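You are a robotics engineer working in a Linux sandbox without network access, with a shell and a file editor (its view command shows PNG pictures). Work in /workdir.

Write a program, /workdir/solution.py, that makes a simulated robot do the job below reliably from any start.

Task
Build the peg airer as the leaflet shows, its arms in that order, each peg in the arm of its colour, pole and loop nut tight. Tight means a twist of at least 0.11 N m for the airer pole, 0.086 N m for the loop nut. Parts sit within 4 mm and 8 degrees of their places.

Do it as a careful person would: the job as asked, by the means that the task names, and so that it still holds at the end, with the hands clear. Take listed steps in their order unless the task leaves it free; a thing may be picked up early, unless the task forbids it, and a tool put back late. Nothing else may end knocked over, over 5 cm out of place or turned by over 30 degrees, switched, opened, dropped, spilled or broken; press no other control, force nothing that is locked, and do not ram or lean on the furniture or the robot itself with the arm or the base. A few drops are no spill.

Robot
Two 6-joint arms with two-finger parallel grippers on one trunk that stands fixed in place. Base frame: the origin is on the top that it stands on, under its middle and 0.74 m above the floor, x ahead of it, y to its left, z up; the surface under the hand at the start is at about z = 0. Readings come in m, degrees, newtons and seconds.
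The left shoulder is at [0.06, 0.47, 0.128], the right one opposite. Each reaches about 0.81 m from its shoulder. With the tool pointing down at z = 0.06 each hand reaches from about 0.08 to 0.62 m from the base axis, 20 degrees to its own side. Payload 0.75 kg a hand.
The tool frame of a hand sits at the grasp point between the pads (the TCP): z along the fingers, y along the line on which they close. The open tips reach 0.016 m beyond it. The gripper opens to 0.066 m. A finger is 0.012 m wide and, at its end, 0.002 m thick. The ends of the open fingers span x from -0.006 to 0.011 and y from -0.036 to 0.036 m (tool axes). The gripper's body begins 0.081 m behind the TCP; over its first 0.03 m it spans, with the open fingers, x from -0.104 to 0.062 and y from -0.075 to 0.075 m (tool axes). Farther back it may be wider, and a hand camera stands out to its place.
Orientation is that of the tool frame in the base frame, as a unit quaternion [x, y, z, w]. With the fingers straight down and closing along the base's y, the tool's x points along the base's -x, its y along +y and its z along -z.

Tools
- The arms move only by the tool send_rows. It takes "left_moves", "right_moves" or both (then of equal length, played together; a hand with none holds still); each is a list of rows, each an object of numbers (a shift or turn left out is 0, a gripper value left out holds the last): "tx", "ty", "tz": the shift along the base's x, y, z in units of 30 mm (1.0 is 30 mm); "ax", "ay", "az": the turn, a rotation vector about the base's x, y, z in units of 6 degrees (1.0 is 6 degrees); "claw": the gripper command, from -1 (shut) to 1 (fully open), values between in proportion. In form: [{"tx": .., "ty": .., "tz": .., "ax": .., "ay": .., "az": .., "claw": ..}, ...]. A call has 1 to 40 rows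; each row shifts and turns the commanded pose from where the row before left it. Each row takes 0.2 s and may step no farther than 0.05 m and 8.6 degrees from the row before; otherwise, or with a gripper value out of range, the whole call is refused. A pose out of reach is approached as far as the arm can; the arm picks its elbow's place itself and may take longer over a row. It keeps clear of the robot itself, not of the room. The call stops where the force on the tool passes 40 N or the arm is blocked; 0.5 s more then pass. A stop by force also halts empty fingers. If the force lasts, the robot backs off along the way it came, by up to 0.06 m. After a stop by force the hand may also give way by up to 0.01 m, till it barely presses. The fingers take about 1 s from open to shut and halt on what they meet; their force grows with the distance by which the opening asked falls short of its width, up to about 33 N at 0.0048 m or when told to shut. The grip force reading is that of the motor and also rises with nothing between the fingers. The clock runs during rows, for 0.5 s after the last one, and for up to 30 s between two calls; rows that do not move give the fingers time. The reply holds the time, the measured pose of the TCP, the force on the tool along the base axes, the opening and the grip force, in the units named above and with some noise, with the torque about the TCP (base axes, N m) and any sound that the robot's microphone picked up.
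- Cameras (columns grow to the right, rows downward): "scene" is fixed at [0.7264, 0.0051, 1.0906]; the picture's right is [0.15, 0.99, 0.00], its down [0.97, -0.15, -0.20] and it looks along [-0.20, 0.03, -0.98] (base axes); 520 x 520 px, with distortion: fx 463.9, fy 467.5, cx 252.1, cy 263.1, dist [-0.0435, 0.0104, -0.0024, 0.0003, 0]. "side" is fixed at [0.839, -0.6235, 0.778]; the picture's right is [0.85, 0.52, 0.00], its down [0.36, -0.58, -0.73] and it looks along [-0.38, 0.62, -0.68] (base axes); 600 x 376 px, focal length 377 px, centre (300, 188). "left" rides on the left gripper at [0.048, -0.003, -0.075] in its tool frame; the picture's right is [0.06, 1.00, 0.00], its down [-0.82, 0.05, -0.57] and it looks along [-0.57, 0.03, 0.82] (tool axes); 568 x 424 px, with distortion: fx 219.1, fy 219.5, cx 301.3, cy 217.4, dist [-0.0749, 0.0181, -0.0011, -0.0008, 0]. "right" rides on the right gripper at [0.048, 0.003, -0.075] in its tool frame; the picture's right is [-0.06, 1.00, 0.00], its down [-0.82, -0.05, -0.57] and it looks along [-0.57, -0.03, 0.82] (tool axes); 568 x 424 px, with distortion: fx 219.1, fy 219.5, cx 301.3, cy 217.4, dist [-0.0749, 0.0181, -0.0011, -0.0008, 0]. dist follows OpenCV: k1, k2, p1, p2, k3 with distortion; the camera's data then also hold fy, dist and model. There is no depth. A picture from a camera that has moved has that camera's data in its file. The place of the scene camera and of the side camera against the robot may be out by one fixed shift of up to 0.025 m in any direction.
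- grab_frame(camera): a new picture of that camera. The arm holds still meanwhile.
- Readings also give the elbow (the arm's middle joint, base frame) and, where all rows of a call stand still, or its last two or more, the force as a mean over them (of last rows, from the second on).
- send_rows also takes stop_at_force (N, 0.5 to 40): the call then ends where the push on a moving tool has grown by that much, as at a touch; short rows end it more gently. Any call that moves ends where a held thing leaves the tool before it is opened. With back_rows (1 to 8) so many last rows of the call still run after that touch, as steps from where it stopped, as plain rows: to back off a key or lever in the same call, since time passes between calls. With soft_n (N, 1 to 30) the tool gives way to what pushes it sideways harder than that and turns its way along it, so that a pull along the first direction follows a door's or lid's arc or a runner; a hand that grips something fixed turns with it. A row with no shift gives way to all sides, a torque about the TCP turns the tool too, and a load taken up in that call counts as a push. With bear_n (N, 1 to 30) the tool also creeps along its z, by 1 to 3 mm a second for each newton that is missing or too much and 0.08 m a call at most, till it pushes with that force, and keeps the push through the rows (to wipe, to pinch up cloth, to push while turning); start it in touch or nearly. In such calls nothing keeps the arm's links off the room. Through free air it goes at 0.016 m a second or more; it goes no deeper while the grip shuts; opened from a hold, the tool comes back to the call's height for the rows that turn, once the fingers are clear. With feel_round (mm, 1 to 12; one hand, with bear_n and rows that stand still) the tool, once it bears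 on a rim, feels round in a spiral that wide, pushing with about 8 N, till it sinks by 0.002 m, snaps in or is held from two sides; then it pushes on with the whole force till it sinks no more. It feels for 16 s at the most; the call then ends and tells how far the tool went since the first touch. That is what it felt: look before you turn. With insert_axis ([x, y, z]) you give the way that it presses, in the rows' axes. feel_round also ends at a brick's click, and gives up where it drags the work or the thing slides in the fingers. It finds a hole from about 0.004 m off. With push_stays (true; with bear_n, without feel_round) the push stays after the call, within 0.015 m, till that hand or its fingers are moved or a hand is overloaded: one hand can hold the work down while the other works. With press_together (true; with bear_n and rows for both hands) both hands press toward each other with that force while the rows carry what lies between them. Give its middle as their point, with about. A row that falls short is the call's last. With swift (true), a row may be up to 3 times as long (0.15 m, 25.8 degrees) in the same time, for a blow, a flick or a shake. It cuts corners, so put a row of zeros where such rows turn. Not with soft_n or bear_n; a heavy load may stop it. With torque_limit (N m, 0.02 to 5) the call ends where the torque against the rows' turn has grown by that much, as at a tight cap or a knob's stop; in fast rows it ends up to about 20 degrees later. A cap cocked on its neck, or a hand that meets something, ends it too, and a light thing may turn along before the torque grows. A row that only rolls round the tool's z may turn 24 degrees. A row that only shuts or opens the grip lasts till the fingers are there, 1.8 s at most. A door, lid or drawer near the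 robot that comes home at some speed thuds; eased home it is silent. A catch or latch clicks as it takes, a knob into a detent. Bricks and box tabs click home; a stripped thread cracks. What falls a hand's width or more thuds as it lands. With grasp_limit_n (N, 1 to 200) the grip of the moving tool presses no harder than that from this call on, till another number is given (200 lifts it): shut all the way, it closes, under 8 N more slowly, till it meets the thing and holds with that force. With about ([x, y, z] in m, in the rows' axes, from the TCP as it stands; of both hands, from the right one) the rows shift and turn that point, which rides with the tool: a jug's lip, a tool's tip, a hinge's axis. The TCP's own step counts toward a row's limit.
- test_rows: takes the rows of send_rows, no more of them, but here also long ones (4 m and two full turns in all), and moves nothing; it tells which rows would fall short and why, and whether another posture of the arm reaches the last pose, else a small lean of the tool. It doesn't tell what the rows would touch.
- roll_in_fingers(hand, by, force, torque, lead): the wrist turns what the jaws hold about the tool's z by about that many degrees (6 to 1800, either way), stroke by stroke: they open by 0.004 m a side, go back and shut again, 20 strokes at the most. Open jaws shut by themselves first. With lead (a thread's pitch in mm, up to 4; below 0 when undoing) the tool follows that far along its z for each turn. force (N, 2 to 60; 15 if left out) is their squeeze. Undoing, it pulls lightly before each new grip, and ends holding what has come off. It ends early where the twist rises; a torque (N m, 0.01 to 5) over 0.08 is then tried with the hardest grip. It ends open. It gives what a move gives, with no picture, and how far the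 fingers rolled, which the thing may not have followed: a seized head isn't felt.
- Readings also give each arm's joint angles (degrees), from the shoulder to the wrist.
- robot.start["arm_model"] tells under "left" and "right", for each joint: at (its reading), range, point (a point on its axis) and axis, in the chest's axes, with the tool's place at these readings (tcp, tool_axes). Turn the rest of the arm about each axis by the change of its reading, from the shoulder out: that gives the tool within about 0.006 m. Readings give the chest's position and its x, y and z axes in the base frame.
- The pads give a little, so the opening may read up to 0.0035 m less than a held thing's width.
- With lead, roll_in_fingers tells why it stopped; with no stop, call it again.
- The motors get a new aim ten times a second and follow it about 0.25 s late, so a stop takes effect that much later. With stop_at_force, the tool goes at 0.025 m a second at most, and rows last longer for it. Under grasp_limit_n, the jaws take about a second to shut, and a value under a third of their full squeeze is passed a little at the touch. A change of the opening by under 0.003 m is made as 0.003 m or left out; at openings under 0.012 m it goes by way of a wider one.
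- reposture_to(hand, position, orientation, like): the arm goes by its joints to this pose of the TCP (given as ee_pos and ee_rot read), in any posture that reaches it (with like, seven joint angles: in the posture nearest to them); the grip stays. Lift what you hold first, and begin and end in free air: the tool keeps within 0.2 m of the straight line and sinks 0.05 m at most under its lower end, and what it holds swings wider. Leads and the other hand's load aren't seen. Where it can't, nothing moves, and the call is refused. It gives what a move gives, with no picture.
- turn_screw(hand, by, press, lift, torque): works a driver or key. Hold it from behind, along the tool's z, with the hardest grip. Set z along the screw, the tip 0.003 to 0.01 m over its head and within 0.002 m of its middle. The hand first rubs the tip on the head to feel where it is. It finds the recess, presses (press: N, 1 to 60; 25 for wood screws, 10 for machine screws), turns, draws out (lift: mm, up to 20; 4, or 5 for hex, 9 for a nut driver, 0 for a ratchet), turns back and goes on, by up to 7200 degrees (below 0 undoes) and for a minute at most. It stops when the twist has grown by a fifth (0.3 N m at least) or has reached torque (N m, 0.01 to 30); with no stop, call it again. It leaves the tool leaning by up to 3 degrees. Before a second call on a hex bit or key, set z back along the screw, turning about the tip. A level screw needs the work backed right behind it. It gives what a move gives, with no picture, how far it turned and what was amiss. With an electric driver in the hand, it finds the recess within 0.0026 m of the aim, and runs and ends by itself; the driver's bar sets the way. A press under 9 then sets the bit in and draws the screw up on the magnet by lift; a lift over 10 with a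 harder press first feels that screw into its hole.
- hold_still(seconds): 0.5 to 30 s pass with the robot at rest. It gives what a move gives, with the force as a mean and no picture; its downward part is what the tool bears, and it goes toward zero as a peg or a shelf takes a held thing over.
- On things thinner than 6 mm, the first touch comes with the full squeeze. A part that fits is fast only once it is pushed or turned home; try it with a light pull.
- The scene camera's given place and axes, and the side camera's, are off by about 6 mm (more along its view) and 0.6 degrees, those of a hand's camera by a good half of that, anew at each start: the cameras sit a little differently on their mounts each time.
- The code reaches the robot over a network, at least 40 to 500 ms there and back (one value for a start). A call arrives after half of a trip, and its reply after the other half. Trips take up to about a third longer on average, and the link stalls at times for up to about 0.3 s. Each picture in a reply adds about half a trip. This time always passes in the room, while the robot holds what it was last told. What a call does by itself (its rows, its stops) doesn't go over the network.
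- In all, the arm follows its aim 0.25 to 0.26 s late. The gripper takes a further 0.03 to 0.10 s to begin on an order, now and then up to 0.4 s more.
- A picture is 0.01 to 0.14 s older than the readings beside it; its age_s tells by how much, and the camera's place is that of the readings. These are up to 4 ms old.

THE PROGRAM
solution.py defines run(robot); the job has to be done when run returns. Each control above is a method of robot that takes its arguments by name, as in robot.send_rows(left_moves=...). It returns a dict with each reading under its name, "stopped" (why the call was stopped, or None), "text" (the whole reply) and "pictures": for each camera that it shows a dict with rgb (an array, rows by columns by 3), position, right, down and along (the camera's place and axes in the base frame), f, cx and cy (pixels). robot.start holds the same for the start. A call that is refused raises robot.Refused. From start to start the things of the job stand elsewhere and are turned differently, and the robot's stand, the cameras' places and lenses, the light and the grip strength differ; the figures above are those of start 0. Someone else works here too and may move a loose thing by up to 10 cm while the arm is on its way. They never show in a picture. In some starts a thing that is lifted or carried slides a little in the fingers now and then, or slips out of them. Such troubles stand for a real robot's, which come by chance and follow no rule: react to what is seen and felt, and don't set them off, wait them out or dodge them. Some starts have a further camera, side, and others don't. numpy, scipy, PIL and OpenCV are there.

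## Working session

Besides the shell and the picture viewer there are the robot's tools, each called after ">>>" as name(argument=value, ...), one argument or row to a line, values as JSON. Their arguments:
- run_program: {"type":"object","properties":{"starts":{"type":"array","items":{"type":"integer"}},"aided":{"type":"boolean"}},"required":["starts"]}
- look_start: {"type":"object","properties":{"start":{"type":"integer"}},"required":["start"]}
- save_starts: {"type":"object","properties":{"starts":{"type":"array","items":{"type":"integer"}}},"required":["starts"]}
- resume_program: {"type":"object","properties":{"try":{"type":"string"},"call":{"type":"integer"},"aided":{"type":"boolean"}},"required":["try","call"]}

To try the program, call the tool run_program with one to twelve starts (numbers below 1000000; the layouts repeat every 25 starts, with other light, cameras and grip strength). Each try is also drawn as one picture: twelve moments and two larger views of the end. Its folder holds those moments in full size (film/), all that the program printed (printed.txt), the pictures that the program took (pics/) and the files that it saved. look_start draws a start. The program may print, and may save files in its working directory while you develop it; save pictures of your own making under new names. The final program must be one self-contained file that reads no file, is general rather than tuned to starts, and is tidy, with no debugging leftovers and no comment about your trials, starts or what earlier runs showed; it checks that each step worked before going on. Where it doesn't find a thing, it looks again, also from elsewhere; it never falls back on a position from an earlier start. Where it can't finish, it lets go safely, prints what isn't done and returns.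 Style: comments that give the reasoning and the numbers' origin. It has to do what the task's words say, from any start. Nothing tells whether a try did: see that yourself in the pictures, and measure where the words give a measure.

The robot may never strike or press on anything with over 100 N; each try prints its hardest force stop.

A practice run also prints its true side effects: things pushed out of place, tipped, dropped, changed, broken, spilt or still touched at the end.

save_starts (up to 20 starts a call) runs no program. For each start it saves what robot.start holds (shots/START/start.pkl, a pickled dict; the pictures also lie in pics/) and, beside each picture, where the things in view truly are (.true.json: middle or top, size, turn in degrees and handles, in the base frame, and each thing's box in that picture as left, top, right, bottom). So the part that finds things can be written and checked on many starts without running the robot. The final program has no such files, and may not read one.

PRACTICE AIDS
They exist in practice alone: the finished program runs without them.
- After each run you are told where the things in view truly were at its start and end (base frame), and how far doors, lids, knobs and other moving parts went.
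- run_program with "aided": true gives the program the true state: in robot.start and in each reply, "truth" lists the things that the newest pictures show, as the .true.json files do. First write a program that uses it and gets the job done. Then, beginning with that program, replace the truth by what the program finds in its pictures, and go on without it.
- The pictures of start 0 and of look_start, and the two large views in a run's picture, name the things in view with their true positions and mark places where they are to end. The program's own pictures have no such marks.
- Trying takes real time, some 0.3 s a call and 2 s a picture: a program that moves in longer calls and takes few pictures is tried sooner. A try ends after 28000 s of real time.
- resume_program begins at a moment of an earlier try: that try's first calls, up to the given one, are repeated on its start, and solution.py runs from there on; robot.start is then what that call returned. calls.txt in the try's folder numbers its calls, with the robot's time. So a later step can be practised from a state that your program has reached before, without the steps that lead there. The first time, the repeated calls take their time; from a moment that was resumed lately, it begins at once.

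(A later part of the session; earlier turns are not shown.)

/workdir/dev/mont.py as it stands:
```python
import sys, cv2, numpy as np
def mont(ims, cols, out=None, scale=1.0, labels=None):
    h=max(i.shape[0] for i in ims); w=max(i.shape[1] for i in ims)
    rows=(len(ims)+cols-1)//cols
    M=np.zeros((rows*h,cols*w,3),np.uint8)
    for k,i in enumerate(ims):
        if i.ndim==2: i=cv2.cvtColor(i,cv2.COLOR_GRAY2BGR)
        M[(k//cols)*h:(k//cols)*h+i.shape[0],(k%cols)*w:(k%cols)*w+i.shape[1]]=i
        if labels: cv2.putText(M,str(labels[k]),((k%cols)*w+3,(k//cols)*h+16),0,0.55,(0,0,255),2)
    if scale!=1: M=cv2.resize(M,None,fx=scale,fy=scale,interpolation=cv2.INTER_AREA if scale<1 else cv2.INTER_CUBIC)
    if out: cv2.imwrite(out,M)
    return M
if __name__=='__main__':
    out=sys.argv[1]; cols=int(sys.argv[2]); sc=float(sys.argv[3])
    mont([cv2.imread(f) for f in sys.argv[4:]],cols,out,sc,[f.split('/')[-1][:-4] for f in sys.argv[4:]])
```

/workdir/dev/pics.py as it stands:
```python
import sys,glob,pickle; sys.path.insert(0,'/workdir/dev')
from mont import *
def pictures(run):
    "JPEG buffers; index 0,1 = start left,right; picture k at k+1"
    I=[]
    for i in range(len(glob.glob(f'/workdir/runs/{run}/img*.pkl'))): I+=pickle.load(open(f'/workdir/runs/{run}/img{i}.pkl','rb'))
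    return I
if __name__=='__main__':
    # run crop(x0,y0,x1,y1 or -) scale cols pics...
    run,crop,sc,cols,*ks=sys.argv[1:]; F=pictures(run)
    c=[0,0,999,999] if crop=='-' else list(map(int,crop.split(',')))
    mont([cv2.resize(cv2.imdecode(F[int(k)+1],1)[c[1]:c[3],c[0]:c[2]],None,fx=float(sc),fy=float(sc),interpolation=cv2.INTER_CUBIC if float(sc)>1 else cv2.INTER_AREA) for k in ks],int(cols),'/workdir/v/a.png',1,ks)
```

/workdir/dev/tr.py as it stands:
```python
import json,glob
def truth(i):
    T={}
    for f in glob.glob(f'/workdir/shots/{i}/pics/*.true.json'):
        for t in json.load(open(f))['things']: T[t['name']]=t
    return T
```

```bash
cd /workdir && cat src/a_core.py
```

```text
"""Builds the peg airer: pole, hub, five arms in the leaflet's order, clamp disc, loop nut, and a peg in each arm.

The parts fit with about half a millimetre to spare, while the arms' readings are several millimetres and degrees
off. So the hand cameras first survey the table, which calibrates each arm, shows the leaflet and locates everything.
From then on each part is measured again from close by before it is taken, measured in the fingers together with the
place it goes to, felt into that place, and looked at once more. A step that fails is planned anew from what is seen.

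Lengths are in metres and angles in degrees, unless said otherwise. A frame T is a 4 x 4 matrix, and a posture q holds
an arm's six joint angles. The airer's arms are called bars here, to tell them from the robot's.
"""
import collections
import contextlib
import functools
import itertools
import operator

import cv2
import numpy as np
from scipy.spatial import Delaunay, KDTree
from scipy.spatial.transform import Rotation

MM = 1e-3
DEG = np.pi / 180
X, Y, Z = np.eye(3)
first = operator.itemgetter(0)


# ---------------------------------------------------------------- frames

def rx(d):
    c, s = np.cos(d * DEG), np.sin(d * DEG)
    return np.array([[1, 0, 0], [0, c, -s], [0, s, c]])


def ry(d):
    c, s = np.cos(d * DEG), np.sin(d * DEG)
    return np.array([[c, 0, s], [0, 1, 0], [-s, 0, c]])


def rz(d):
    c, s = np.cos(d * DEG), np.sin(d * DEG)
    return np.array([[c, -s, 0], [s, c, 0], [0, 0, 1]])


def norm(v):
    return np.sqrt(np.sum(np.square(v), -1))


def unit(v):
    """Vectors scaled to length 1, along the last axis."""
    return v / np.maximum(norm(v), 1e-12)[..., None]


def wrap(d, period=360):
    """The angle brought to within half a period of zero."""
    return (d + period / 2) % period - period / 2


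def bearing(v):
    """The direction of a vector as seen from above."""
    return np.arctan2(v[1], v[0]) / DEG


def frame(p=(0, 0, 0), R=np.eye(3)):
    T = np.eye(4)
    T[:3, :3], T[:3, 3] = R, p
    return T


def inv(T):
    return frame(-T[:3, :3].T @ T[:3, 3], T[:3, :3].T)


def apply(T, P):
    return np.asarray(P) @ T[:3, :3].T + T[:3, 3]


def twist(x):
    """The frame of a shift x[:3] and a rotation vector x[3:]."""
    return frame(x[:3], cv2.Rodrigues(np.array(x[3:], float))[0])


def untwist(T):
    return np.r_[T[:3, 3], Rotation.from_matrix(T[:3, :3]).as_rotvec()]


def shifted(T, d):
    return frame(d) @ T


def between(A, B, t):
    """The frame a share t of the way from A to B."""
    turn = Rotation.from_matrix(B[:3, :3] @ A[:3, :3].T).as_rotvec()
    return frame(A[:3, 3] + (B[:3, 3] - A[:3, 3]) * t, cv2.Rodrigues(turn * t)[0] @ A[:3, :3])


def apart(A, B):
    """Distance (m) and angle (degrees) between two frames."""
    d = untwist(inv(A) @ B)
    return norm(d[:3]), norm(d[3:]) / DEG


def swings(pivot, turn, angles):
    """The moves that turn things about an axis of the pivot frame (turn: rx, ry or rz) by each of the angles."""
    return [pivot @ frame(R=turn(angle)) @ inv(pivot) for angle in angles]


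def pointing(heading, lean=0, roll=0):
    """Tool axes with the fingers down, their tips swung out by lean toward heading, the camera underneath."""
    return rz(heading) @ ry(180 - lean) @ rz(roll)


# ---------------------------------------------------------------- the arms

# Links and joint ranges, as in the robot's arm model; the elbow sits 60 mm off the upper arm's line.
UPPER_ARM, FOREARM, HAND = np.array([0.05955, 0, 0.3]), 0.3, 0.1997
LOWEST = np.array([-175, -104, 2, -175, -105, -175.])
HIGHEST = np.array([175, 70, 178, 175, 126, 175.])
# How far each joint stops short of its aim through friction (degrees), and how much torque it gives per degree beyond
# that (N m); both are measured by comparing aims with readings.
PLAY = np.array([0.15, 1.3, 0.3, 0.12, 0.35, 0.33])
STIFFNESS = np.array([3.5, 3.8, 4.5, 1.6, 2.8, 1.6])
# Degrees per row at which the soft joints still follow without swinging.
PACE = np.array([4.5, 4.5, 6, 11, 11, 11])
JOINT = np.eye(6)
OPEN = 0.066


class Trouble(Exception):
    """A step cannot be done, or did not work."""


def burden(q):
    """The factor on each joint's play and sag: the shoulder's grow with the moment of the arm's weight.

    The upper arm has 1.8 times the forearm's share in that moment, and its line lies 11 degrees off the joint's zero.
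    """
    moment = 1.8 * np.sin((q[1] + 11) * DEG) + np.sin((q[1] + q[2]) * DEG)
    return np.array([1, (abs(moment) + 0.5) / 2.8, 1, 1, 1, 1])


class Arm:
    """One arm: its kinematics, its calibration, what it holds, and moves that allow for its soft joints.

    Moves are planned in joint angles, where friction and sag are simple, and only then turned into rows.
    """

    def __init__(self, robot, name, reply):
        self.robot, self.name = robot, name
        self.sign = -1 if name == 'left' else 1
        self.shoulder = np.array([0.06, -0.47 * self.sign, 0.128])
        self.other = None
        self.cal = np.zeros(17)             # see CAL_SPREAD
        self.mount = None                   # the camera's frame on the tool, as its pictures give it
        self.load = self.grip = None        # the body in the fingers, and by which of its grips
        self.source = None                  # where the pads were when they took it
        self.gripped = self.held = None     # its frame in the tool's: as it was taken, and as last seen
        self.chances = 0                    # tries left at setting it in with this hold
        self.retreat = None                 # the shift that takes the hand back to free air
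        self.sag = np.array([0, 1.5, 0, 0, 0.3, 0])     # degrees by which weight bends each joint; learnt on the way
        self.way = np.zeros(6)              # which way each joint last turned, from -1 to 1
        self.read(reply)
        self.aim = self.q                   # the posture that is commanded

    def chain(self, q):
        """The uncalibrated tool frame in a posture, with a point on each joint's axis and those axes."""
        R0 = rz(q[0])
        R1 = R0 @ ry(q[1])
        R2 = R1 @ ry(q[2])
        R3 = R2 @ rz(q[3])
        R = R3 @ ry(q[4]) @ rz(q[5])
        elbow = self.shoulder + R1 @ UPPER_ARM
        wrist = elbow + R2[:, 2] * FOREARM
        pivots = np.array([self.shoulder, self.shoulder, elbow, wrist, wrist, wrist])
        axes = np.array([Z, R1[:, 1], R2[:, 1], R3[:, 2], R3[:, 1], R[:, 2]])
        return frame(wrist + R[:, 2] * HAND, R), pivots, axes

    def nominal(self, q):
        return self.chain(q)[0]

    def stand(self, cal):
        """How the arm's base is truly shifted and tilted."""
        return frame(self.shoulder) @ twist(np.r_[cal[:5], 0]) @ frame(-self.shoulder)

    def tool(self, q=None, cal=None):
        """The true tool frame, by default in the present posture."""
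        q, cal = self.q if q is None else q, self.cal if cal is None else cal
        return self.stand(cal) @ self.nominal(q + cal[5:11] / DEG)

    def camera(self, q, cal=None):
        cal = self.cal if cal is None else cal
        return self.tool(q, cal) @ self.mount @ twist(cal[11:])

    def joints(self, T, reach=0.604):
        """The posture, elbow up, that puts the true tool at T, or None. Stretched out, the wrist is 0.606 m away."""
        T = inv(self.stand(self.cal)) @ T
        w = T[:3, 3] - T[:3, 2] * HAND - self.shoulder
        if not 0.22 < norm(w) < reach:
            return None
        upper, crook = norm(UPPER_ARM), np.arctan2(UPPER_ARM[0], UPPER_ARM[2])
        bend = np.arccos((w @ w - upper ** 2 - FOREARM ** 2) / (2 * upper * FOREARM))
        lift = np.arctan2(norm(w[:2]), w[2]) - np.arctan2(FOREARM * np.sin(bend), upper + FOREARM * np.cos(bend))
        M = (rz(bearing(w)) @ ry((lift + bend) / DEG)).T @ T[:3, :3]
        q = np.array([bearing(w), (lift - crook) / DEG, (bend + crook) / DEG, bearing(M[:2, 2]),
                      np.arccos(min(M[2, 2], 1)) / DEG, bearing(M[2, :2] * [-1, 1])])
        both = np.array([q, q - self.cal[5:11] / DEG])
        return both[1] if np.all((both > LOWEST + 3) & (both < HIGHEST - 3)) else None

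    def raised(self, T, height):
        """The tool frame T raised by that height, and leant as far as it takes to stay well within reach."""
        across = np.cross(unit((T[:3, 3] - self.shoulder) * [1, 1, 0]), Z)
        for lean in range(0, 60, 2):
            above = frame(T[:3, 3] + height * Z, cv2.Rodrigues(across * lean * DEG)[0] @ T[:3, :3])
            if norm(apply(above, -HAND * Z) - self.shoulder) < 0.59:
                break
        return above

    def read(self, reply):
        """Takes the posture from a reply; its angles come in tenths of a degree, so the tool's pose refines them."""
        self.reply = reply
        s = self.sign
        # The third of the seven angles is fixed, and the left arm's rolls count the other way round.
        q = np.array(reply[self.name + '_joint angles'])[[0, 1, 3, 4, 5, 6]] * [s, 1, 1, s, 1, s]
        T, pivots, axes = self.chain(q)
        turn = Rotation.from_quat(reply[self.name + '_ee_rot']) * Rotation.from_matrix(T[:3, :3].T)
        # Least squares, each reading weighed by its rounding: 0.1 mm, 0.001 rad and 0.03 degrees.
        miss = np.r_[(reply[self.name + '_ee_pos'] - T[:3, 3]) / 1e-4, turn.as_rotvec() / 1e-3, np.zeros(6)]
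        J = np.r_[np.cross(axes, T[:3, 3] - pivots).T * DEG / 1e-4, axes.T * DEG / 1e-3, np.eye(6) / 0.03]
        self.q = q + np.linalg.lstsq(J, miss, rcond=None)[0]
        self.width = reply[self.name + '_gripper_width']

    def send(self, rows):
        """Plays rows, 40 to a call, and raises Trouble where the arm is stopped or its load slips."""
        for i in range(0, len(rows), 40):
            try:
                self.read(self.robot.send_rows(**{self.name + '_moves': rows[i:i + 40]}))
                text = self.reply['text']
                stopped = self.reply['stopped'] or 'now the measured' in text or 'out of reach' in text
            except self.robot.Refused:
                stopped = True
            if stopped:
                note('STOP', self.reply['stopped'], self.reply['text'].split('clock')[0])
                # A stop resets what is commanded, for both arms.
                for arm in self, self.other:
                    arm.read(self.reply)
                    arm.anchor()
            if self.has_slipped():
                body, self.load = self.load, None
                if self.jaws(0) > 3 * MM:
                    self.load = body
                    raise Trouble(f'the {body} slid down to a thinner part')
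                body.T, body.strayed = frame(self.tool()[:3, 3] * [1, 1, 0]), True
                raise Trouble(f'the {body} left the fingers')
            if stopped:
                raise Trouble(f'the {self.name} arm was stopped')

    def has_slipped(self):
        """Whether the fingers have closed further on the load than the pads' give explains."""
        return self.load and self.width < self.grip.width - 6 * MM

    def steer(self, aims, rest=0, most=8.4):
        """Commands these postures in turn, in rows just within the limits of 50 mm and 8.6 degrees, then rests."""
        rows = []
        for aim in aims:
            A, B = self.nominal(self.aim), self.nominal(aim)
            shift, turn = B[:3, 3] - A[:3, 3], Rotation.from_matrix(B[:3, :3] @ A[:3, :3].T).as_rotvec(degrees=True)
            n = int(max(norm(shift) / 0.048, norm(turn) / most)) + 1
            rows += [dict(zip(('tx', 'ty', 'tz', 'ax', 'ay', 'az'), (np.r_[shift / 0.03, turn / 6] / n).tolist()))] * n
            self.aim = aim
        self.send(rows + [{'tx': 0.0}] * rest)

    def roll(self, degrees, lowering=0):
        """Rolls the wrist, after a lowering. A pure roll may take 24 degrees a row; a long one goes by its middle."""
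        shares = [0] * bool(np.any(lowering)) + [0.5] * bool(abs(degrees) > 90) + [1]
        self.steer([self.aim + lowering + JOINT[5] * degrees * share for share in shares], most=23.9)

    def aims(self, path):
        """What to command so that the joints truly follow the path: ahead by their play, and up by their sag."""
        if any(q is None for q in path):
            raise Trouble(f'the {self.name} arm does not reach')
        aims, before = [], self.q
        for q in path:
            self.way = np.clip(self.way + (q - before) / 0.1, -1, 1)
            aims.append(q + (self.way * PLAY - self.sag) * burden(q))
            before = q
        return aims

    def follow(self, path):
        """Moves along a path of postures, and puts most of the error at its end down to sag."""
        self.steer(self.aims(path), 2)
        self.sag += 0.7 * np.clip(self.q - path[-1], -1.5, 1.5) * burden(self.q)

    def anchor(self):
        """Makes the commanded pose known by setting it outright, where the arm is; rows only ever add to it."""
        self.aim = self.q - self.sag * burden(self.q)
        T = self.nominal(self.aim)
        try:
            self.read(self.robot.reposture_to(hand=self.name, position=T[:3, 3].tolist(),
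                                              orientation=Rotation.from_matrix(T[:3, :3]).as_quat().tolist(),
                                              like=list(self.reply[self.name + '_joint angles'])))
        except self.robot.Refused:
            self.aim = self.q
        self.way = np.zeros(6)

    def travel(self, path):
        """Moves through free air along a path of postures, easing in and out so that nothing swings."""
        rows = np.r_[0, np.cumsum(np.max(abs(np.diff(path, axis=0)) / PACE, 1))]
        n = int(1.5 * rows[-1]) + 2
        t = np.arange(1, n + 1) / n
        eased = rows[-1] * (t - 0.7 * np.sin(2 * np.pi * t) / (2 * np.pi))
        self.follow(np.transpose([np.interp(eased, rows, angles) for angles in np.transpose(path)]))
        if max(abs(self.q - path[-1])) > 12:
            self.anchor()
            raise Trouble(f'the {self.name} arm did not get there')

    def line(self, T, step=0.012):
        """Moves the tool straight to T, at 60 mm a second."""
        here = self.tool()
        distance, angle = apart(here, T)
        n = int(max(distance / step, angle / 5)) + 1
        path = [self.joints(between(here, T, k / n)) for k in range(1, n + 1)]
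        if any(q is None for q in path) or abs(np.diff([self.q] + path, axis=0)).max() > 25:
            note('  line', self.q, *path)
            raise Trouble(f'the {self.name} arm cannot follow a line')
        self.follow(path)

    def joint_step(self, shift, turn=(0, 0, 0)):
        """The change of posture that gives a small shift and turn (radians) of the tool."""
        T, pivots, axes = self.chain(self.q)
        return np.linalg.solve(np.r_[np.cross(axes, T[:3, 3] - pivots).T, axes.T] * DEG, np.r_[shift, turn])

    def lowering(self, depth, way=None):
        """The change of aim that lowers the tool by the shoulder alone, first taking up most of that joint's play.

        The shoulder sticks over about 20 mm of height, the other joints over 1 to 3 mm. So fine moves set the height
        with it and then leave it alone. With way 0 its aim is left in the middle of the play, so that it doesn't press.
        """
        step = depth / norm(self.tool()[:2, 3] - self.shoulder[:2]) / DEG
        way = np.sign(step) if way is None else way
        slack = (way - self.way[1]) * PLAY * burden(self.q) * 0.85
        self.way[1] = way
        return JOINT[1] * (slack + step)

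    def sink(self, depth):
        self.steer([self.aim + self.lowering(depth)], 1)

    def settle(self, point, place, across=1.1 * MM, height=2 * MM):
        """Nudges a point of the tool to a place, till the readings show it there; the limits widen if that drags on."""
        idle = np.zeros(3)
        for k in range(12):
            here = apply(self.tool(), point)
            miss, patience = place - here, max(1, k / 3)
            if abs(miss[2]) > height * np.sqrt(patience):
                step = 0.7 * miss * Z
                self.sink(-step[2])
            elif norm(miss[:2]) > across * patience:
                step = 0.7 * miss * [1, 1, 0]
                self.steer([self.aim + self.joint_step(step)], 1)
            else:
                break
            # Nudges that come to nothing add up to a push; more than the shoulder's play means an obstacle.
            idle += step - (apply(self.tool(), point) - here)
            if norm(idle) > 0.025:
                raise Trouble(f'the {self.name} hand is held up')
        note('  settle', k, (apply(self.tool(), point) - place) / MM)

    def seat(self, point, place, rim, floor, press=7 * MM, widest=7 * MM):
        """Lowers a point of the tool onto a place by feel, and tells whether it came to rest on something.

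        The point is at height rim where the parts first meet, and at floor where they sit. The force readings are too
        rough for this, so touch is told by the point lagging behind its aim by press, at about 1 N a millimetre. If
        that happens above the floor, the hand circles ever wider, up to widest, till the part drops in.
        """
        here = apply(self.tool(), point)
        place, bottom = np.array(place[:2]), place[2] - 10 * MM
        wanted = here[2]
        radius, phase, offset = 0, 0, np.zeros(3)
        per_metre = JOINT[1] / norm(here[:2] - self.shoulder[:2]) / DEG
        slack = self.lowering(0.1 * MM)
        for _ in range(90):
            inside = here[2] < rim - 4 * MM
            stalled = here[2] - wanted > press
            if here[2] < bottom or stalled and (here[2] < floor + 2.5 * MM or radius > widest):
                break
            if inside:
                # Once the parts engage, they know better than the camera where the axis is.
                place += 0.3 * (here[:2] - place)
            aim = self.aim + slack + self.joint_step(np.r_[place - here[:2], 0] * (0.25 if stalled else 0.5))
            slack = 0
            if stalled:
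                # The spiral grows by about 0.8 mm a turn, less than the 1 mm of play that it looks for.
                radius = max(radius + 0.25 * MM, 1.5 * MM)
                aims = []
                for _ in range(2):
                    phase += 55
                    aim = aim + self.joint_step(rz(phase) @ X * radius - offset)
                    offset = rz(phase) @ X * radius
                    aims.append(aim)
            else:
                aim, radius, offset = aim - self.joint_step(offset), 0, np.zeros(3)
                # Long steps while nothing can be in the way, short ones near the rim and the floor.
                room = min(wanted, here[2]) - (floor if inside else rim)
                if room > 14 * MM and here[2] - wanted < 3 * MM:
                    wanted -= 6 * MM
                    aims = [aim + self.joint_step(-6 * MM * Z * k / 2) for k in (1, 2)]
                else:
                    wanted -= 2.5 * MM
                    aims = [aim + per_metre * 2.5 * MM]
            self.steer(aims)
            here = apply(self.tool(), point)
            wanted = min(wanted, here[2])
            trace(here[:2] - place, here[2] - rim, radius)
        note('  seat', traced(), 'floor', (floor - rim) / MM)
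        # Take the push off, lest the hand jump when it lets go.
        self.steer([self.aim - per_metre * (here[2] - wanted) - self.joint_step(offset)])
        return stalled

    def pressing(self, point):
        """A function that bears down with a given force on what the point touches, and returns the point's height."""
        aim, start = self.aim + self.lowering(0.1 * MM), apply(self.tool(), point)
        per_metre = JOINT[1] / norm(start[:2] - self.shoulder[:2]) / DEG

        def bear(force):
            _, pivots, axes = self.chain(self.q)
            here = apply(self.tool(), point)
            aim[:] += self.joint_step(0.5 * (start - here) * [1, 1, 0])
            # Each joint is aimed ahead by its share of the force, so the push is straight down; a small circle shakes
            # off the friction that would turn it aside.
            loaded = aim + per_metre * (start - here)[2] - np.cross(axes, here - pivots)[:, 2] * force / STIFFNESS
            self.steer([loaded + self.joint_step(offset) for offset in circle(6) * 1.5 * MM] + [loaded])
            note('    bear', self.name, force, (apply(self.tool(), point) - start) / MM, self.reply[self.name + '_ft_force'])
            return apply(self.tool(), point)[2]
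        return bear

    def jaws(self, width):
        self.send([{'claw': float(np.clip(2 * width / OPEN - 1, -1, 1))}])
        return self.width

    def pinch(self, body, width):
        """Shuts the fingers on a body of that width; the pads give by up to 3.5 mm, and a slanted body reads wider."""
        if not -4.5 * MM < self.jaws(0) - width < 3.5 * MM:
            raise Trouble(f'the fingers missed the {body}')
        note('  grip', body, self.width / MM)
```

```bash
cd /workdir && cp -r src src_v8 && cat dev/replay.py && cat /tmp/t10.py && cat /tmp/t12.py && ls runs | tail -40 | tr '\n' ' '
```

```text
exec(open('/workdir/dev/off.py').read())
from pics import pictures
def trace(run):
    "per call: dict(n,name,q,aim,T(nominal),rows,reply)"
    f,R=pickle.load(open(f'runs/{run}/rec.pkl','rb'))[:2]
    A={n:Arm(None,n,f) for n in ('left','right')}; C={n:a.nominal(a.q) for n,a in A.items()}; out=[None]
    for n,k,r in R:
        name=k.get('hand') or k.get('camera') or ('left' if 'left_moves' in k else 'right'); a=A[name]; rows=k.get(name+'_moves',[])
        if n=='reposture_to': C[name]=frame(k['position'],Rotation.from_quat(k['orientation']).as_matrix())
        for w in rows:
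            g=lambda *s:np.array([w.get(x,0) for x in s]); C[name]=frame(C[name][:3,3]+g('tx','ty','tz')*.03,Rotation.from_rotvec(g('ax','ay','az')*6*DEG).as_matrix()@C[name][:3,:3])
        if n!='grab_frame': a.read(r)
        out.append(dict(n=n,name=name,q=a.q,aim=a.joints(C[name],.6058),T=a.nominal(a.q),rows=rows,r=r,w=a.width))
    return out
def show(O,i,j):
    for k in range(i,j+1):
        o=O[k]
        if o['n']=='grab_frame': print(k,'pic'); continue
        print(k,f"{o['r']['clock']:.1f}",len(o['rows']),((o['T']-O[j]['T'])[:3,3]/MM).round(1),'dq',(o['q']-O[j]['q']).round(2)[:5],'aim-q',None if o['aim'] is None else (o['aim']-o['q']).round(2)[:5],round(o['w']/MM,1))
    print('q',O[j]['q'].round())
def views_of(run):
    "all views of a recorded run (index = picture number), with truth in the robot's calibrated frame"
    f,R=pickle.load(open(f'runs/{run}/rec.pkl','rb'))[:2]; F=pictures(run); rd=lambda b:cv2.imdecode(b,1)[:,:,::-1]
    A={n:Arm(None,n,f) for n in ('left','right')}
    for i,n in enumerate(A): View(A[n],dict(f['pictures'][n],rgb=rd(F[i])))
    V=[None]
    for c,(n,k,r) in enumerate(R):
        name=k.get('hand') or k.get('camera') or ('left' if 'left_moves' in k else 'right')
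        if n=='grab_frame':
            v=View(A[name],dict(r['pictures'][name],rgb=rd(F[len(V)+1]))); v.truth={t['name']:t for t in r.get('truth',())}; v.call=c+1; v.k=len(V); V.append(v)
        else: A[name].read(r)
    for a,c in zip(A.values(),pickle.load(open(f'runs/{run}/snap.pkl','rb'))[-1]['cal']): a.cal=c
    for v in V[1:]: v.place()
    return V
MID={'parts tray':(0,0,.037),'arm tray':(0,0,.012),'arm':(.068,0,.016),'peg':(0,0,.038),'foot':(0,0,.016),'hub':(0,0,.0185),'disc':(0,0,.006),'nut':(0,0,.025),'pole':(0,0,.076)}
def true_body(t,G):
    k=t['name'].split()[-1]; c={'foot':'slate','disc':'slate','hub':'white','nut':'white','pole':'white'}.get(k,t['name'].split()[0])
    if k in MID: return Body(k,c,G@frame(t['centre'],rz(t['yaw']-18*(k=='hub')))@frame(-np.array(MID[k])))
def truth_frame(run,V):
    cf=f'cache/{run}.G'
    if not os.path.exists(cf):
        T={}; [T.update(v.truth) for v in V[1:25]]; P=[];Q=[]
        for n in ('airer foot','airer hub','red airer arm','blue airer arm','loop nut'):
            b=true_body(T[n],np.eye(4)); c=b.T[:2,3]; find(b,V[1:25],[],c-.04,c+.04); P.append(T[n]['centre']); Q.append(apply(b.T,MID[b.kind]))
        pickle.dump(rigid(np.array(P),np.array(Q)),open(cf,'wb'))
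    return pickle.load(open(cf,'rb'))
def full_runs(): return sorted(d[5:-8] for d in glob.glob('runs/0[3-9]*/rec.pkl'))
def matches(v,b,others=(),k=3,size=400,centre=None):
    im=cv2.resize(v.rgb[:,:,::-1],None,fx=k,fy=k,interpolation=cv2.INTER_CUBIC)
    P,along,out,*rest=b.outline(v,others); uv=v.project(P); t=unit(v.project(P+along*1e-4)-uv); n=t[:,::-1]*[-1,1]; n*=np.sign(np.sum(n*(v.project(P+out*1e-4)-uv),1))[:,None]
    miss,worth=edge_search(v,uv,n,b.colour,rest[0]==Metal,2)
    for p,m,w in zip(uv,miss,worth): cv2.circle(im,tuple(np.round(((p+.5)*k-.5)*16).astype(int).tolist()),22,(0,0,0) if w<=.08 else (0,255,0) if abs(m)<1.2 else (255,0,255),-1,cv2.LINE_AA,4)
    return cv2.getRectSubPix(im,(size,size),tuple((((uv.min(0)+uv.max(0))/2+.5)*k).tolist()))
def history(run,*names):
    f,R=pickle.load(open(f'runs/{run}/rec.pkl','rb'))[:2]; p=0; last={}
    for c,(n,k,r) in enumerate(R):
        if n!='grab_frame': continue
        p+=1
        for t in r.get('truth',()):
            if any(x in t['name'] for x in names):
                s=np.r_[t['centre'],t['tilt']/2000]; o=last.get(t['name'])
                if o is None or abs(s-o[0]).max()>.0025: print('p',None if o is None else o[1],p,'c',c+1,t['name'],t['centre'],t['yaw'],t['tilt'])
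                last[t['name']]=s,p
_RUNS={}
def job_at(run,k):
    "the Job as it was when picture k was taken, and that view"
    if run not in _RUNS: _RUNS.clear(); _RUNS[run]=views_of(run),pickle.load(open(f'runs/{run}/snap.pkl','rb')),pickle.load(open(f'runs/{run}/rec.pkl','rb'))[0]
    V,S,f=_RUNS[run]; s=S[k-1]; v=V[k]
    class R: start=f
    J=Job(R); B={str(b):b for b in [J.foot,J.disc,J.hub,J.pole,J.nut,*J.trays,*J.bars,*J.pegs,Body('leaflet','paper')]}
    J.places.update({p:frame(R=rz(72*i))@frame([o,0,h]) for P,o,h in ((J.bars,POCKET,.116),(J.pegs,POCKET+RING,.0835)) for i,p in enumerate(P)})
    for kind,c,T in s['things']: b=B[f'{c} {kind}']; b.T=T; J.scene.things.append(b)
    J.built=[B[n] for n in s['built']]; J.loose={B[n] for n in s['loose']}; J.leaflet=B['paper leaflet']
    if 'places' in s: J.places={B[n]:T for n,T in s['places'].items()}
    J.arms=[J.left,J.right]=sorted({w.arm for w in V[1:25]},key=lambda a:a.name); a=v.arm; a.q=v.q; a.width=v.width; a.load=B.get(s['load']); a.gripped=a.held=s['gripped']
    if a.load: a.grip=GRIPS[a.load.kind][0]
    J.look=lambda arm:v; J.B=B; J.by=s['by']; J.G=s['G']; J.V=V
    return J,v
def truth_of(v,b): return next((t for n,t in v.truth.items() if n.endswith(b.kind) and (b.colour not in COLOURS or b.colour in n)),None)
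def err(J,v,b):
    t=truth_of(v,b)
    return t and (((apply(J.G@b.T,MID[b.kind])-t['centre'])/MM).round(1).tolist(),round(np.arccos(min(b.T[2,2],1))/DEG),t['tilt'])
def snaps(run): return pickle.load(open(f'runs/{run}/snap.pkl','rb'))
spy=lambda *a:0
def both(v,B,others,c,k=2.5,size=330):
    im=cv2.resize(v.rgb[:,:,::-1],None,fx=k,fy=k,interpolation=cv2.INTER_CUBIC)
    for b,col in zip(B,((0,0,0),(255,255,255))):
        for p in v.project(b.outline(v,others)[0]): cv2.circle(im,tuple(np.round(((p+.5)*k-.5)*16).astype(int).tolist()),22,col,-1,cv2.LINE_AA,4)
    return cv2.getRectSubPix(im,(size,size),tuple(((v.project(c)+.5)*k).tolist()))
exec(open('/workdir/dev/replay.py').read())
import __main__
runs=[r for r in full_runs() if r[:3] in('041','042')]
def one(run):
    global GL,note_fit
    out=[]; S=snaps(run)
    for k,s in enumerate(S,1):
        if s['by'][0] not in ('hover','press_pair') or 'pink peg' not in s['built']: continue
        J,v=job_at(run,k); p=J.B['pink peg']
        if norm(apply(p.T,HEAD)-v.T[:3,3])>.16: continue
        row=[run,k,v.arm.name]
        for GL in (0,1):
            J,v=job_at(run,k); p=J.B['pink peg']; sup=[]
            note_fit=lambda b,s,*a:sup.append(round(float(s),2))
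            J.mates={b:J.B[b.colour+(' peg' if b.kind=='arm' else ' arm')] for b in J.bars+J.pegs}
            J.see_airer([v]); J.see_peg(p,[v]); row+=[sup,err(J,v,p)]
        out.append(row)
    return out
for o in pmap(one,runs):
    for r in o: print(*r)
import glob,re,collections
rows=[];sl=[]
for f in sorted(glob.glob('runs/0[34][0-9]_*/log.txt')):
    if f[5:8]<'038': continue
    cur=None; load=None
    for l in open(f):
        m=re.search(r'direct (\w+) peg ([\d.]+) (-?\d+)',l)
        if m: cur=dict(run=f[5:17],c=m[1],cost=float(m[2]),lean=int(m[3]))
        m=re.search(r'grip (\w+ \w+)',l)
        if m: load=m[1]
        if 'height' in l or 'votes' in l or 'stroke' in l or 'SEARCH' in l or 'mount' in l or 'via' in l or 'direct' in l: load=None
        m=load and re.search(r'refit '+load+r' ([\d.]+) (\[.*?\])? +(\d+) \[(.*?)\](.*)',l)
        if m:
            x=[float(v) for v in m[4].split()]
            if (x[0]**2+x[2]**2)**.5>3.5 and 'foot' not in load: sl.append((load.split()[1],f[5:17],l.split()[2],m[1],m[2],m[3],x[0],x[2],x[4],m[5]))
        m=re.search(r'seat (\d+)',l)
        if m and cur: cur['n']=int(m[1])
        m=re.search(r'height \[(.*?)\]',l)
        if m and cur: cur['h']=float(m[1].split()[2]); rows.append(cur); cur=None
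by=collections.defaultdict(list)
for r in rows: by[min(max(r['lean']//16*16,-48),64)].append(r)
for k in sorted(by): print(k,len(by[k]),'odd:',[(r['n'],r['h']) for r in by[k] if r['n']>13 or r['h']>13.5])
for s in sorted(sl): print(*s)
038_start146 039_start104 039_start105 039_start112 039_start115 039_start127 039_start134 039_start146 040_start157 040_start160 040_start161 040_start164 041_start129 041_start130 041_start137 041_start140 041_start141 041_start147 041_start148 041_start156 042_start200 042_start203 042_start210 042_start214 042_start217 042_start218 042_start220 042_start224 043_start301 043_start302 043_start303 043_start307 043_start308 043_start309 043_start310 043_start311 043_start313 043_start319 043_start320 043_start321 
```

```bash
cd /workdir && cat dev/hooks.py && cat dev/mk.sh && cat dev/final.py
```

```text
import pickle, traceback, time
np.set_printoptions(precision=4, suppress=True, linewidth=400)
DBG=[]; LOG=[]; REC=[]; ST={'clock':0,'truth':{},'G':np.eye(4),'pic':0}
def note(*a):
    s=' '.join(' '.join(str(np.round(x,1 if isinstance(x,np.ndarray) and abs(x).max()>1 else 2) if isinstance(x,(np.ndarray,float)) else x).split()) for x in a)
    LOG.append(f"{ST['clock']:.0f} c{len(REC)} p{ST['pic']} {s}")
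TR=[]
def trace(*a): TR.append(np.round(np.r_[a]/MM,1).tolist())
def traced():
    s=f"{len(TR)} {[t[2] for t in TR[::2]]} {TR[-1:]}"; TR.clear(); return s
def note_fit(bodies,support,fits,pivot,poses,before):
    P = frame(before[0][:3, 3]) if pivot is None else pivot
    note('  refit', 'airer' if len(bodies) > 2 else bodies[0], float(support), [round(f[0]) for f in fits] if len(fits) > 1 else '', fits[0][2] - 5, untwist(inv(P) @ poses[0] @ inv(before[0]) @ P) / np.repeat([MM, DEG], 3))
MID={'arm':(.068,0,.016),'peg':(0,0,.038),'foot':(0,0,.016),'hub':(0,0,.0185),'disc':(0,0,.006),'nut':(0,0,.025),'pole':(0,0,.076),'parts tray':(0,0,.037),'arm tray':(0,0,.012)}
def true_of(b): return next((t for n,t in ST['truth'].items() if n.endswith(b.kind) and (b.colour not in COLOURS or b.colour in n)),None)
def spy(tag,b):
    if tag=='survey':
        B=[t for t in b.scene.things if t.kind in MID and 'tray' not in t.kind and true_of(t)]
        if B:
            P=np.array([apply(t.T,MID[t.kind]) for t in B])[:,:2]; Q=np.array([true_of(t)['centre'] for t in B])[:,:2]
            ok=norm(P-Q-np.median(P-Q,0))<.02; note('survey wrong',[(str(t),(t.T[:3,3]/MM).round().tolist(),round(t.T[2,2],2),true_of(t)['centre']) for t,o in zip(B,ok) if not o]); P,Q=P[ok],Q[ok]
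            p,q=P.mean(0),Q.mean(0); R=rz(np.angle(np.sum(((Q-q)@[1,1j])*np.conj((P-p)@[1,1j])))/DEG); ST['G']=frame(np.r_[q,0]-R@np.r_[p,0],R)
        return
    t=true_of(b)
    if t and t['pic']==ST['pic']: LOG[-1]+=f" | err {((apply(ST['G']@b.T,MID[b.kind])-t['centre'])/MM).round(1).tolist()} tilt {np.arccos(min(b.T[2,2],1))/DEG:.0f}/{t['tilt']}"
def peek(J,pair):
    if 'truth' in J.robot.start:
        out=[]
        for n,p in zip(('right','left'),pair):
            J.robot.grab_frame(camera=n); SNAP.append(dict(SNAP[-1],by=('peek','')))
            out+=[(t['centre'][2],t['tilt']) if t and t['pic']==ST['pic'] else None for t in (true_of(p),true_of(J.bars[J.pegs.index(p)]))]
        note('    true',*out,true_of(J.foot)['tilt'])
IMG=[]; SNAP=[]
def jpg(rgb): return cv2.imencode('.jpg',np.ascontiguousarray(rgb[:,:,::-1]),[cv2.IMWRITE_JPEG_QUALITY,96,cv2.IMWRITE_JPEG_SAMPLING_FACTOR,cv2.IMWRITE_JPEG_SAMPLING_FACTOR_444])[1]
plain_look=Job.look
def look(J,arm):
    import sys
    v=plain_look(J,arm); f=sys._getframe(1)
    SNAP.append(dict(by=(f.f_code.co_name,f.f_back.f_code.co_name),things=[(t.kind,t.colour,t.T) for t in J.scene.things],built=[str(b) for b in J.built],loose=[str(b) for b in J.loose],load=arm.load and str(arm.load),gripped=arm.gripped,places={str(b):T for b,T in J.places.items()},cal=[a.cal for a in J.arms],G=ST['G']))
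    return v
Job.look=look
class Recorder:
    def __init__(s,robot): s.r=robot; s.start=robot.start; s.Refused=robot.Refused; s.first=s.strip(robot.start)
    def strip(s,r): return {**r,'pictures':{c:{k:v for k,v in p.items() if k!='rgb'} for c,p in r.get('pictures',{}).items()}}
    def __getattr__(s,n):
        def f(**k):
            t0=time.time(); slip=n=='send_rows' and ST.get('slip') and len(list(k.values())[0])>6
            if slip:
                (key,rows),=k.items(); m=int(RNG.integers(1,min(len(rows),13))); ST['slip']=False; note('INJECT slip',m)
                k={key:rows[:m-1]+[dict(rows[m-1],claw=ST['open']),rows[m],{'tx':0.},{'tx':0.},{'claw':-1.}]}
            if n=='send_rows' and ST.get('lift') and len(list(k.values())[0])>6:
                (key,rows),=k.items(); ST['lift']=False; slip=True; note('INJECT lift')
                k={key:[dict(rows[0],claw=-.15),*rows[1:4],{'tx':0.},{'claw':-1.},*rows[4:6]]}
            r=getattr(s.r,n)(**k)
            if slip: r['stopped']='injected'
            r=r; r['wall']=(t0,time.time(),time.process_time()); REC.append((n,k,s.strip(r))); ST['clock']=r.get('clock',ST['clock'])
            if n=='grab_frame':
                ST['pic']+=1; IMG.append(jpg(r['pictures'][k['camera']]['rgb']))
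                for t in r.get('truth',()): ST['truth'][t['name']]=dict(t,pic=ST['pic'])
            for key in r:
                if 'sound' in key or 'heard' in key: note('SOUND',r[key])
            if ST['clock']>LIMIT: raise RuntimeError('time limit')
            return r
        return f
LIMIT=2400; DROPS={}; MODES={}; RNG=np.random.default_rng()
plain_carry=Job.carry
def carry(J,arm,goal,rise):
    todo=DROPS.get(arm.load.kind)
    if todo and todo.pop(0):
        if max(abs(J.arms[arm is J.left].q-PARK)[:3])>25: J.move(J.arms[arm is J.left],PARK,False)
        ST['slip']=True; ST['open']=float(min(1,2*(arm.width+.008)/OPEN-1))
    return plain_carry(J,arm,goal,rise)
Job.carry=carry
plain_withdraw=Job.withdraw
def withdraw(J,arm):
    if arm.load and DROPS.pop('lift '+arm.load.kind,0): ST['lift']=True
    return plain_withdraw(J,arm)
Job.withdraw=withdraw
def scatter(J):
    DROPS.update(pole=[1],hub=[1],disc=[1],nut=[1],arm=[1]*5,peg=[1]*5); J.stand_airer(frame(J.scene.canopy.T[:3,3],rz(265))); foot=J.foot.T
    for b in [J.pole,J.hub,J.nut,J.disc,*J.pegs[:2],*J.bars[:4]]:
        arm=J.right if b.kind=='arm' else J.left; goal=foot@J.places[J.bars[0] if b.kind=='arm' else b]; rise=SEATS[b.kind].clear+HOVER
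        try:
            plan=cheapest(J.scene.picks(arm,b,GRIPS[b.kind][0]),J.scene.mounts(arm,b,goal,rise)[0][1])
            if plan[0]<np.inf and J.take(arm,b,plan[1]): J.withdraw(arm); J.carry(arm,goal,rise); arm.load=None; arm.jaws(OPEN)
        except Trouble as t: note('TROUBLE',t); J.back_off(arm)
    note('SCATTERED')
    for arm in J.arms[::-1]:
        for q in SURVEY*[-arm.sign,1,1,-arm.sign,1,-arm.sign]:
            try: J.move(arm,q); J.look(arm)
            except Trouble: pass
    raise RuntimeError('scattered')
plain_run=run
def run(robot):
    rec=Recorder(robot); feet=[tuple(t['centre'][:2]) for t in robot.start.get('truth',()) if t['name']=='airer foot']
    mode=MODES.get(feet[0] if feet else None,MODES.get('else'))
    if mode=='scatter': Job.clear_spot=scatter
    elif mode: DROPS.update(mode)
    try: plain_run(rec)
    except Exception: note(traceback.format_exc()); print(traceback.format_exc()[-300:])
    open('log.txt','w').write('\n'.join(LOG)+'\n'); pickle.dump((rec.first,REC),open('rec.pkl','wb'))
    IMG[:0]=[jpg(robot.start['pictures'][n]['rgb']) for n in ('left','right')]; pickle.dump(SNAP,open('snap.pkl','wb'))
    for i in range(0,len(IMG),120): pickle.dump(IMG[i:i+120],open(f'img{i//120}.pkl','wb'))
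    print([l.split(' ',3)[3] for l in LOG if 'TROUBLE' in l][:4])
#!/bin/sh
cd /workdir; cat src/*.py dev/hooks.py > solution.py; [ -n "$1" ] && echo "LIMIT=$1" >> solution.py; [ -n "$2" ] && echo "MODES=$2" >> solution.py; python3 -c "import solution"
"Writes the final solution.py: src without the logging lines."
import glob,re,ast,sys
L=''.join(open(f).read() for f in sorted(glob.glob('/workdir/src/*.py'))).split('\n')
s='\n'.join(l for l in L if not re.match(r'\s*(if [^:]*: )?(note|spy|peek|trace|note_fit|DBG\.append)\(',l))
ast.parse(s); left=re.findall(r'\b(note|spy|peek|traced?|DBG|ST|note_fit)[(.\[]',s); assert not left,left
open(sys.argv[1] if len(sys.argv)>1 else '/workdir/solution.py','w').write(s)
print(s.count('\n'),'lines; long:',[(i+1,len(l)) for i,l in enumerate(s.split('\n')) if len(l)>120])
```

```bash
cd /workdir && cat dev/off.py | head -30 && python3 /tmp/t12.py | cut -c1-170 | tail -60
```

```text
import os; os.environ['OMP_NUM_THREADS']=os.environ['OPENBLAS_NUM_THREADS']='1'
import sys,glob,time,json,itertools; sys.path.insert(0,'/workdir/dev'); os.chdir('/workdir')
for _f in sorted(glob.glob('src/*.py'))+['dev/aid.py']: exec(compile(open(_f).read(),_f,'exec'))
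from mont import mont
import tr
SC=np.r_[[MM]*3,[DEG]*8,[MM]*3,[DEG]*3]
def survey_runs(): return sorted([d[5:-8] for d in glob.glob('runs/02[7-9]_*/log.pkl')],key=lambda d:int(d.split('start')[1]))
def load(run):
    S,L=pickle.load(open(f'runs/{run}/log.pkl','rb')); A={n:Arm(None,n,S) for n in ('left','right')}; V=[]; T={t['name']:t for t in S['truth']}
    rd=lambda f:cv2.imread(f)[:,:,::-1]
    for n in A: View(A[n],dict(S['pictures'][n],rgb=rd(f'runs/{run}/pics/000_{n}.png')))
    F=[f for f in sorted(glob.glob(f'runs/{run}/pics/*.png')) if '000_' not in f.split('/')[-1]]
    for f,(n,r,g) in zip(F,L):
        A[n].read(r); v=View(A[n],dict(g['pictures'][n],rgb=rd(f))); v.truth={t['name']:t for t in g['truth']}; T.update(v.truth); V.append(v)
    return list(A.values()),V,T
def cached(run,redo=False):
    A,V,T=load(run); f=f'cache/{run}.pkl'
    if redo or not os.path.exists(f):
        P=calibrate(A,V); pickle.dump(([a.cal for a in A],P),open(f,'wb'))
    C,P=pickle.load(open(f,'rb'))
    for a,c in zip(A,C): a.cal=c
    for v in V: v.place()
    return A,V,T,P
def pmap(f,X):
    import multiprocessing as mp; cv2.setNumThreads(0)
    with mp.get_context('fork').Pool(2) as p: return p.map(f,X,1)
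def bodies_from(T):
    B={}
    for n,t in T.items():
        F=frame(t['centre'][:2]+[t['foot_top_z'][0]],rz(t['yaw'])); k=n.split()[-1]; c=n.split()[0]
arm 039_start127 p53 0.83 [47, 45, 47, 36, -2, 13] 79 -2.8 8.7 -0.4  | err [-0.7, -1.5, -5.0] tilt 4/0
arm 039_start127 p61 0.81 [43, 43, 43, 3, 12, 17] 80 -1.7 4.5 -2.2  | err [-0.3, -0.5, -2.7] tilt 3/1
arm 039_start127 p67 0.88 [40, 40, 47, 10, 5, 16] 74 -3.2 8.1 -4.2  | err [-0.0, -1.3, -3.8] tilt 4/1
arm 039_start127 p73 0.8 [16, 40, 44, 36, -2, 13] 71 -2.6 8.9 0.1  | err [-0.3, -1.5, -5.2] tilt 1/4
arm 039_start127 p79 0.86 [40, 39, 47, 31, 11, 17] 79 -3.8 8.1 -3.9  | err [-0.8, -1.1, -3.4] tilt 4/1
arm 039_start134 p70 0.9 [41, 39, 41, 22, 32, 13] 67 -2.3 7.6 -0.5  | err [0.2, -0.0, -4.1] tilt 0/5
arm 039_start146 p65 0.91 [45, 43, 46, 2, 5, 17] 71 -3.0 7.6 -4.8  | err [-0.9, 0.2, -3.1] tilt 3/2
arm 039_start146 p74 0.88 [45, 45, 45, -8, 11, 21] 73 -2.4 4.3 -2.2  | err [-0.2, 0.1, -1.5] tilt 1/2
arm 039_start146 p85 0.84 [20, 45, 42, 30, 3, 17] 69 -1.7 4.7 2.1  | err [0.3, -0.5, -2.4] tilt 3/6
arm 039_start146 p92 0.79 [35, 33, 37, 10, 7, 23] 70 -2.8 7.9 -4.5  | err [0.1, -0.0, -2.8] tilt 4/1
arm 040_start161 p44 0.74 [21, 32, 32, 25, 17, 14] 51 -1.0 4.4 2.3  | err [0.2, -0.6, -1.4] tilt 2/4
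arm 041_start130 p55 0.89 [39, 41, 45, 6, 19, 20] 69 -3.0 7.8 -4.4  | err [0.0, -1.8, -2.4] tilt 5/1
arm 041_start137 p51 0.85 [43, 44, 40, -1, 21, 20] 75 -1.0 4.5 -2.5  | err [0.5, 0.0, -1.8] tilt 3/1
arm 041_start137 p64 0.88 [45, 38, 46, 14, 20, 14] 73 -3.1 8.0 -4.4  | err [0.5, -0.7, -4.1] tilt 7/2
arm 041_start156 p81 0.87 [24, 29, 27, 20, 18, 10] 49 -2.1 4.4 -2.1  | err [-0.4, -1.0, -1.7] tilt 2/1
arm 042_start200 p80 0.79 [35, 32, 37, 7, 14, 20] 63 -3.8 7.8 -4.1  | err [0.5, -1.0, -3.0] tilt 7/2
arm 042_start210 p61 0.91 [45, 50, 46, 5, 18, 15] 82 -2.0 5.2 -2.1  | err [-0.2, -0.9, -2.8] tilt 4/1
arm 042_start210 p66 0.76 [38, 31, 40, 1, 7, 13] 74 -2.3 8.0 -4.2  | err [0.8, -1.2, -4.4] tilt 5/1
arm 042_start214 p46 0.81 [30, 39, 41, 33, 22, 24] 64 -2.4 8.4 -0.6  | err [0.7, -1.0, -2.7] tilt 1/3
arm 042_start217 p56 0.9 [43, 46, 37, 27, 26, 20] 70 -2.4 4.6 1.0  | err [0.1, -0.1, -1.6] tilt 1/4
arm 042_start217 p62 0.85 [34, 43, 35, 19, 21, 20] 65 -1.1 5.1 2.4  | err [0.5, -0.7, -2.3] tilt 3/6
arm 043_start303 p77 0.82 [30, 43, 39, 39, 23, 22] 63 -2.4 4.4 2.1 
arm 043_start307 p48 0.8 [44, 45, 44, -3, 17, 15] 83 -2.1 4.1 -1.7 
arm 043_start307 p54 0.89 [48, 48, 50, 0, 21, 16] 78 -3.6 7.7 -3.6 
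arm 043_start307 p66 0.82 [43, 47, 47, 2, 15, 18] 81 -3.1 7.4 -3.9 
arm 043_start310 p50 0.87 [37, 42, 37, -6, 15, 17] 69 -1.9 4.4 -2.0 
arm 043_start319 p62 0.8 [34, 22, 47, 35, -4, 35] 86 0.1 8.0 4.6 
arm 043_start321 p59 0.59 [17, 19, 11, 11, 8, 18] 70 -1.3 4.6 -2.4 
arm 043_start321 p67 0.86 [38, 36, 39, 30, 32, 13] 65 -3.3 7.8 -4.0 
nut 040_start160 p90 0.34 [7, -12, -10, -6, 6, -3] 45 2.9 2.6 1.7  | err [-0.7, -3.2, -1.3] tilt 7/0
nut 041_start129 p102 0.51 [23, -15, -14, -18, -9, -1] 67 3.3 1.3 1.4  | err [-0.6, -0.1, -0.1] tilt 2/0
nut 042_start224 p77 0.59 [7, 9, 6, 3, 5, -5] 26 -0.8 4.6 -0.3  | err [-0.8, 0.1, -5.1] tilt 1/1
nut 043_start309 p82 0.56 [8, 9, 8, 5, 8, 7] 27 -1.9 4.3 -1.0 
nut 043_start309 p84 0.59 [10, 11, 9, 4, 5, 9] 30 -1.4 4.4 -0.8 
nut 043_start313 p80 0.62 [4, 10, 4, 2, -1, 1] 30 -1.6 4.6 -1.1 
peg 038_start127 p136 0.73 [5, 12, 4, 5, 10, 5, 5, 3, -2, -5] 7 -2.9 4.4 -2.7  | err [4.8, -4.3, -10.0] tilt 0/5
peg 038_start127 p97 0.39 [-2, -7, -11, -9, -5, -6, -10, -5, -3, 2] 28 3.6 3.1 34.4  | err [-6.5, 42.1, -9.6] tilt 35/56
peg 039_start127 p109 0.76 [13, 9, 18, 11, 3, -1] 23 1.0 9.9 -6.0  | err [0.7, 1.0, -13.9] tilt 1/4
peg 039_start146 p120 0.69 [9, 13, 9, -2, 8, 12] 12 -3.4 3.4 -1.9  | err [4.1, -5.3, -4.3] tilt 1/8
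peg 041_start137 p113 0.64 [25, -2, -2, -11, 7, -1] 53 -2.1 -3.0 2.1  | err [0.2, 0.2, 0.1] tilt 3/1
peg 041_start147 p106 0.72 [9, 15, 17, 9, 2, 13] 12 -5.2 7.4 -2.7  | err [6.5, -6.0, -10.8] tilt 0/8
peg 041_start147 p115 0.81 None 52 5.1 3.3 -5.1  | err [-0.5, -0.7, 1.1] tilt 1/1
peg 041_start147 p94 0.73 [36, 28, 29, 11, 14, 24] 62 4.3 3.0 0.2  | err [-0.4, -1.0, 0.8] tilt 0/1
peg 042_start200 p26 0.79 [46, 25, 6, 7, 31, 15] 73 -1.9 -3.0 -1.0  | err [0.4, -0.1, 0.5] tilt 2/2
peg 042_start200 p27 0.69 [27, 15, -14, -14, 16, 11] 50 -1.9 -3.2 -0.6  | err [0.3, -0.5, 1.2] tilt 1/1
peg 042_start200 p28 0.68 [30, 20, 2, 3, 15, 17] 58 -2.2 -2.8 -0.3  | err [0.7, -0.2, 0.6] tilt 2/2
peg 043_start307 p95 0.76 [15, 6, 13, 18, 4, 15] 31 1.4 15.2 -1.1 
peg 043_start320 p88 0.25 [-10, -17, -17, -17, -19, -5] 60 -3.8 -3.1 13.8 
peg 043_start320 p88 0.39 [-10, 2, -10, -21, -19, -5, -3, -3, -2] 60 -3.8 -2.9 -49.5 
peg 043_start321 p111 0.57 [14, 9, 17, 4, 8, 16] 25 -4.0 7.7 -5.2 
peg 043_start321 p112 0.58 [2, 5, 16, 1, 3, -4] 19 -4.3 8.3 -5.6 
pole 039_start146 p53 0.83 [42, 45, 36, 29, 32, 31] 67 -0.8 5.1 -0.3  | err [0.6, -0.5, -4.7] tilt 1/0
pole 041_start129 p37 0.81 [39, 43, 32, 33, 34, 18] 68 -0.1 4.7 -1.6  | err [-0.6, -0.4, -4.8] tilt 1/0
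pole 041_start130 p44 0.83 [44, 40, 44, 38, 22, 33] 82 -0.5 9.2 -1.1  | err [0.2, 0.2, -10.9] tilt 1/0
pole 041_start130 p45 0.79 [32, 27, 32, 23, 7, 10] 72 -0.0 9.7 -1.8  | err [0.2, -0.5, -20.7] tilt 0/0
pole 041_start141 p32 0.81 [39, 37, 37, 36, 43, 26] 68 2.8 3.7 -3.8  | err [-2.3, -2.1, -4.0] tilt 3/0
pole 042_start203 p40 0.79 [40, 37, 40, 34, 28, 29] 62 0.0 10.2 -0.8  | err [-0.8, 0.1, -9.7] tilt 1/0
pole 042_start220 p34 0.84 [39, 43, 41, 35, 29, 15] 77 -0.2 4.4 -0.8  | err [-0.1, -0.7, -4.0] tilt 1/1
pole 043_start301 p43 0.77 [38, 39, 29, 29, 34, 30] 66 0.1 5.0 -0.1 
pole 043_start310 p30 0.85 [41, 43, 47, 33, 30, 38] 66 -0.4 9.6 -0.8 
```

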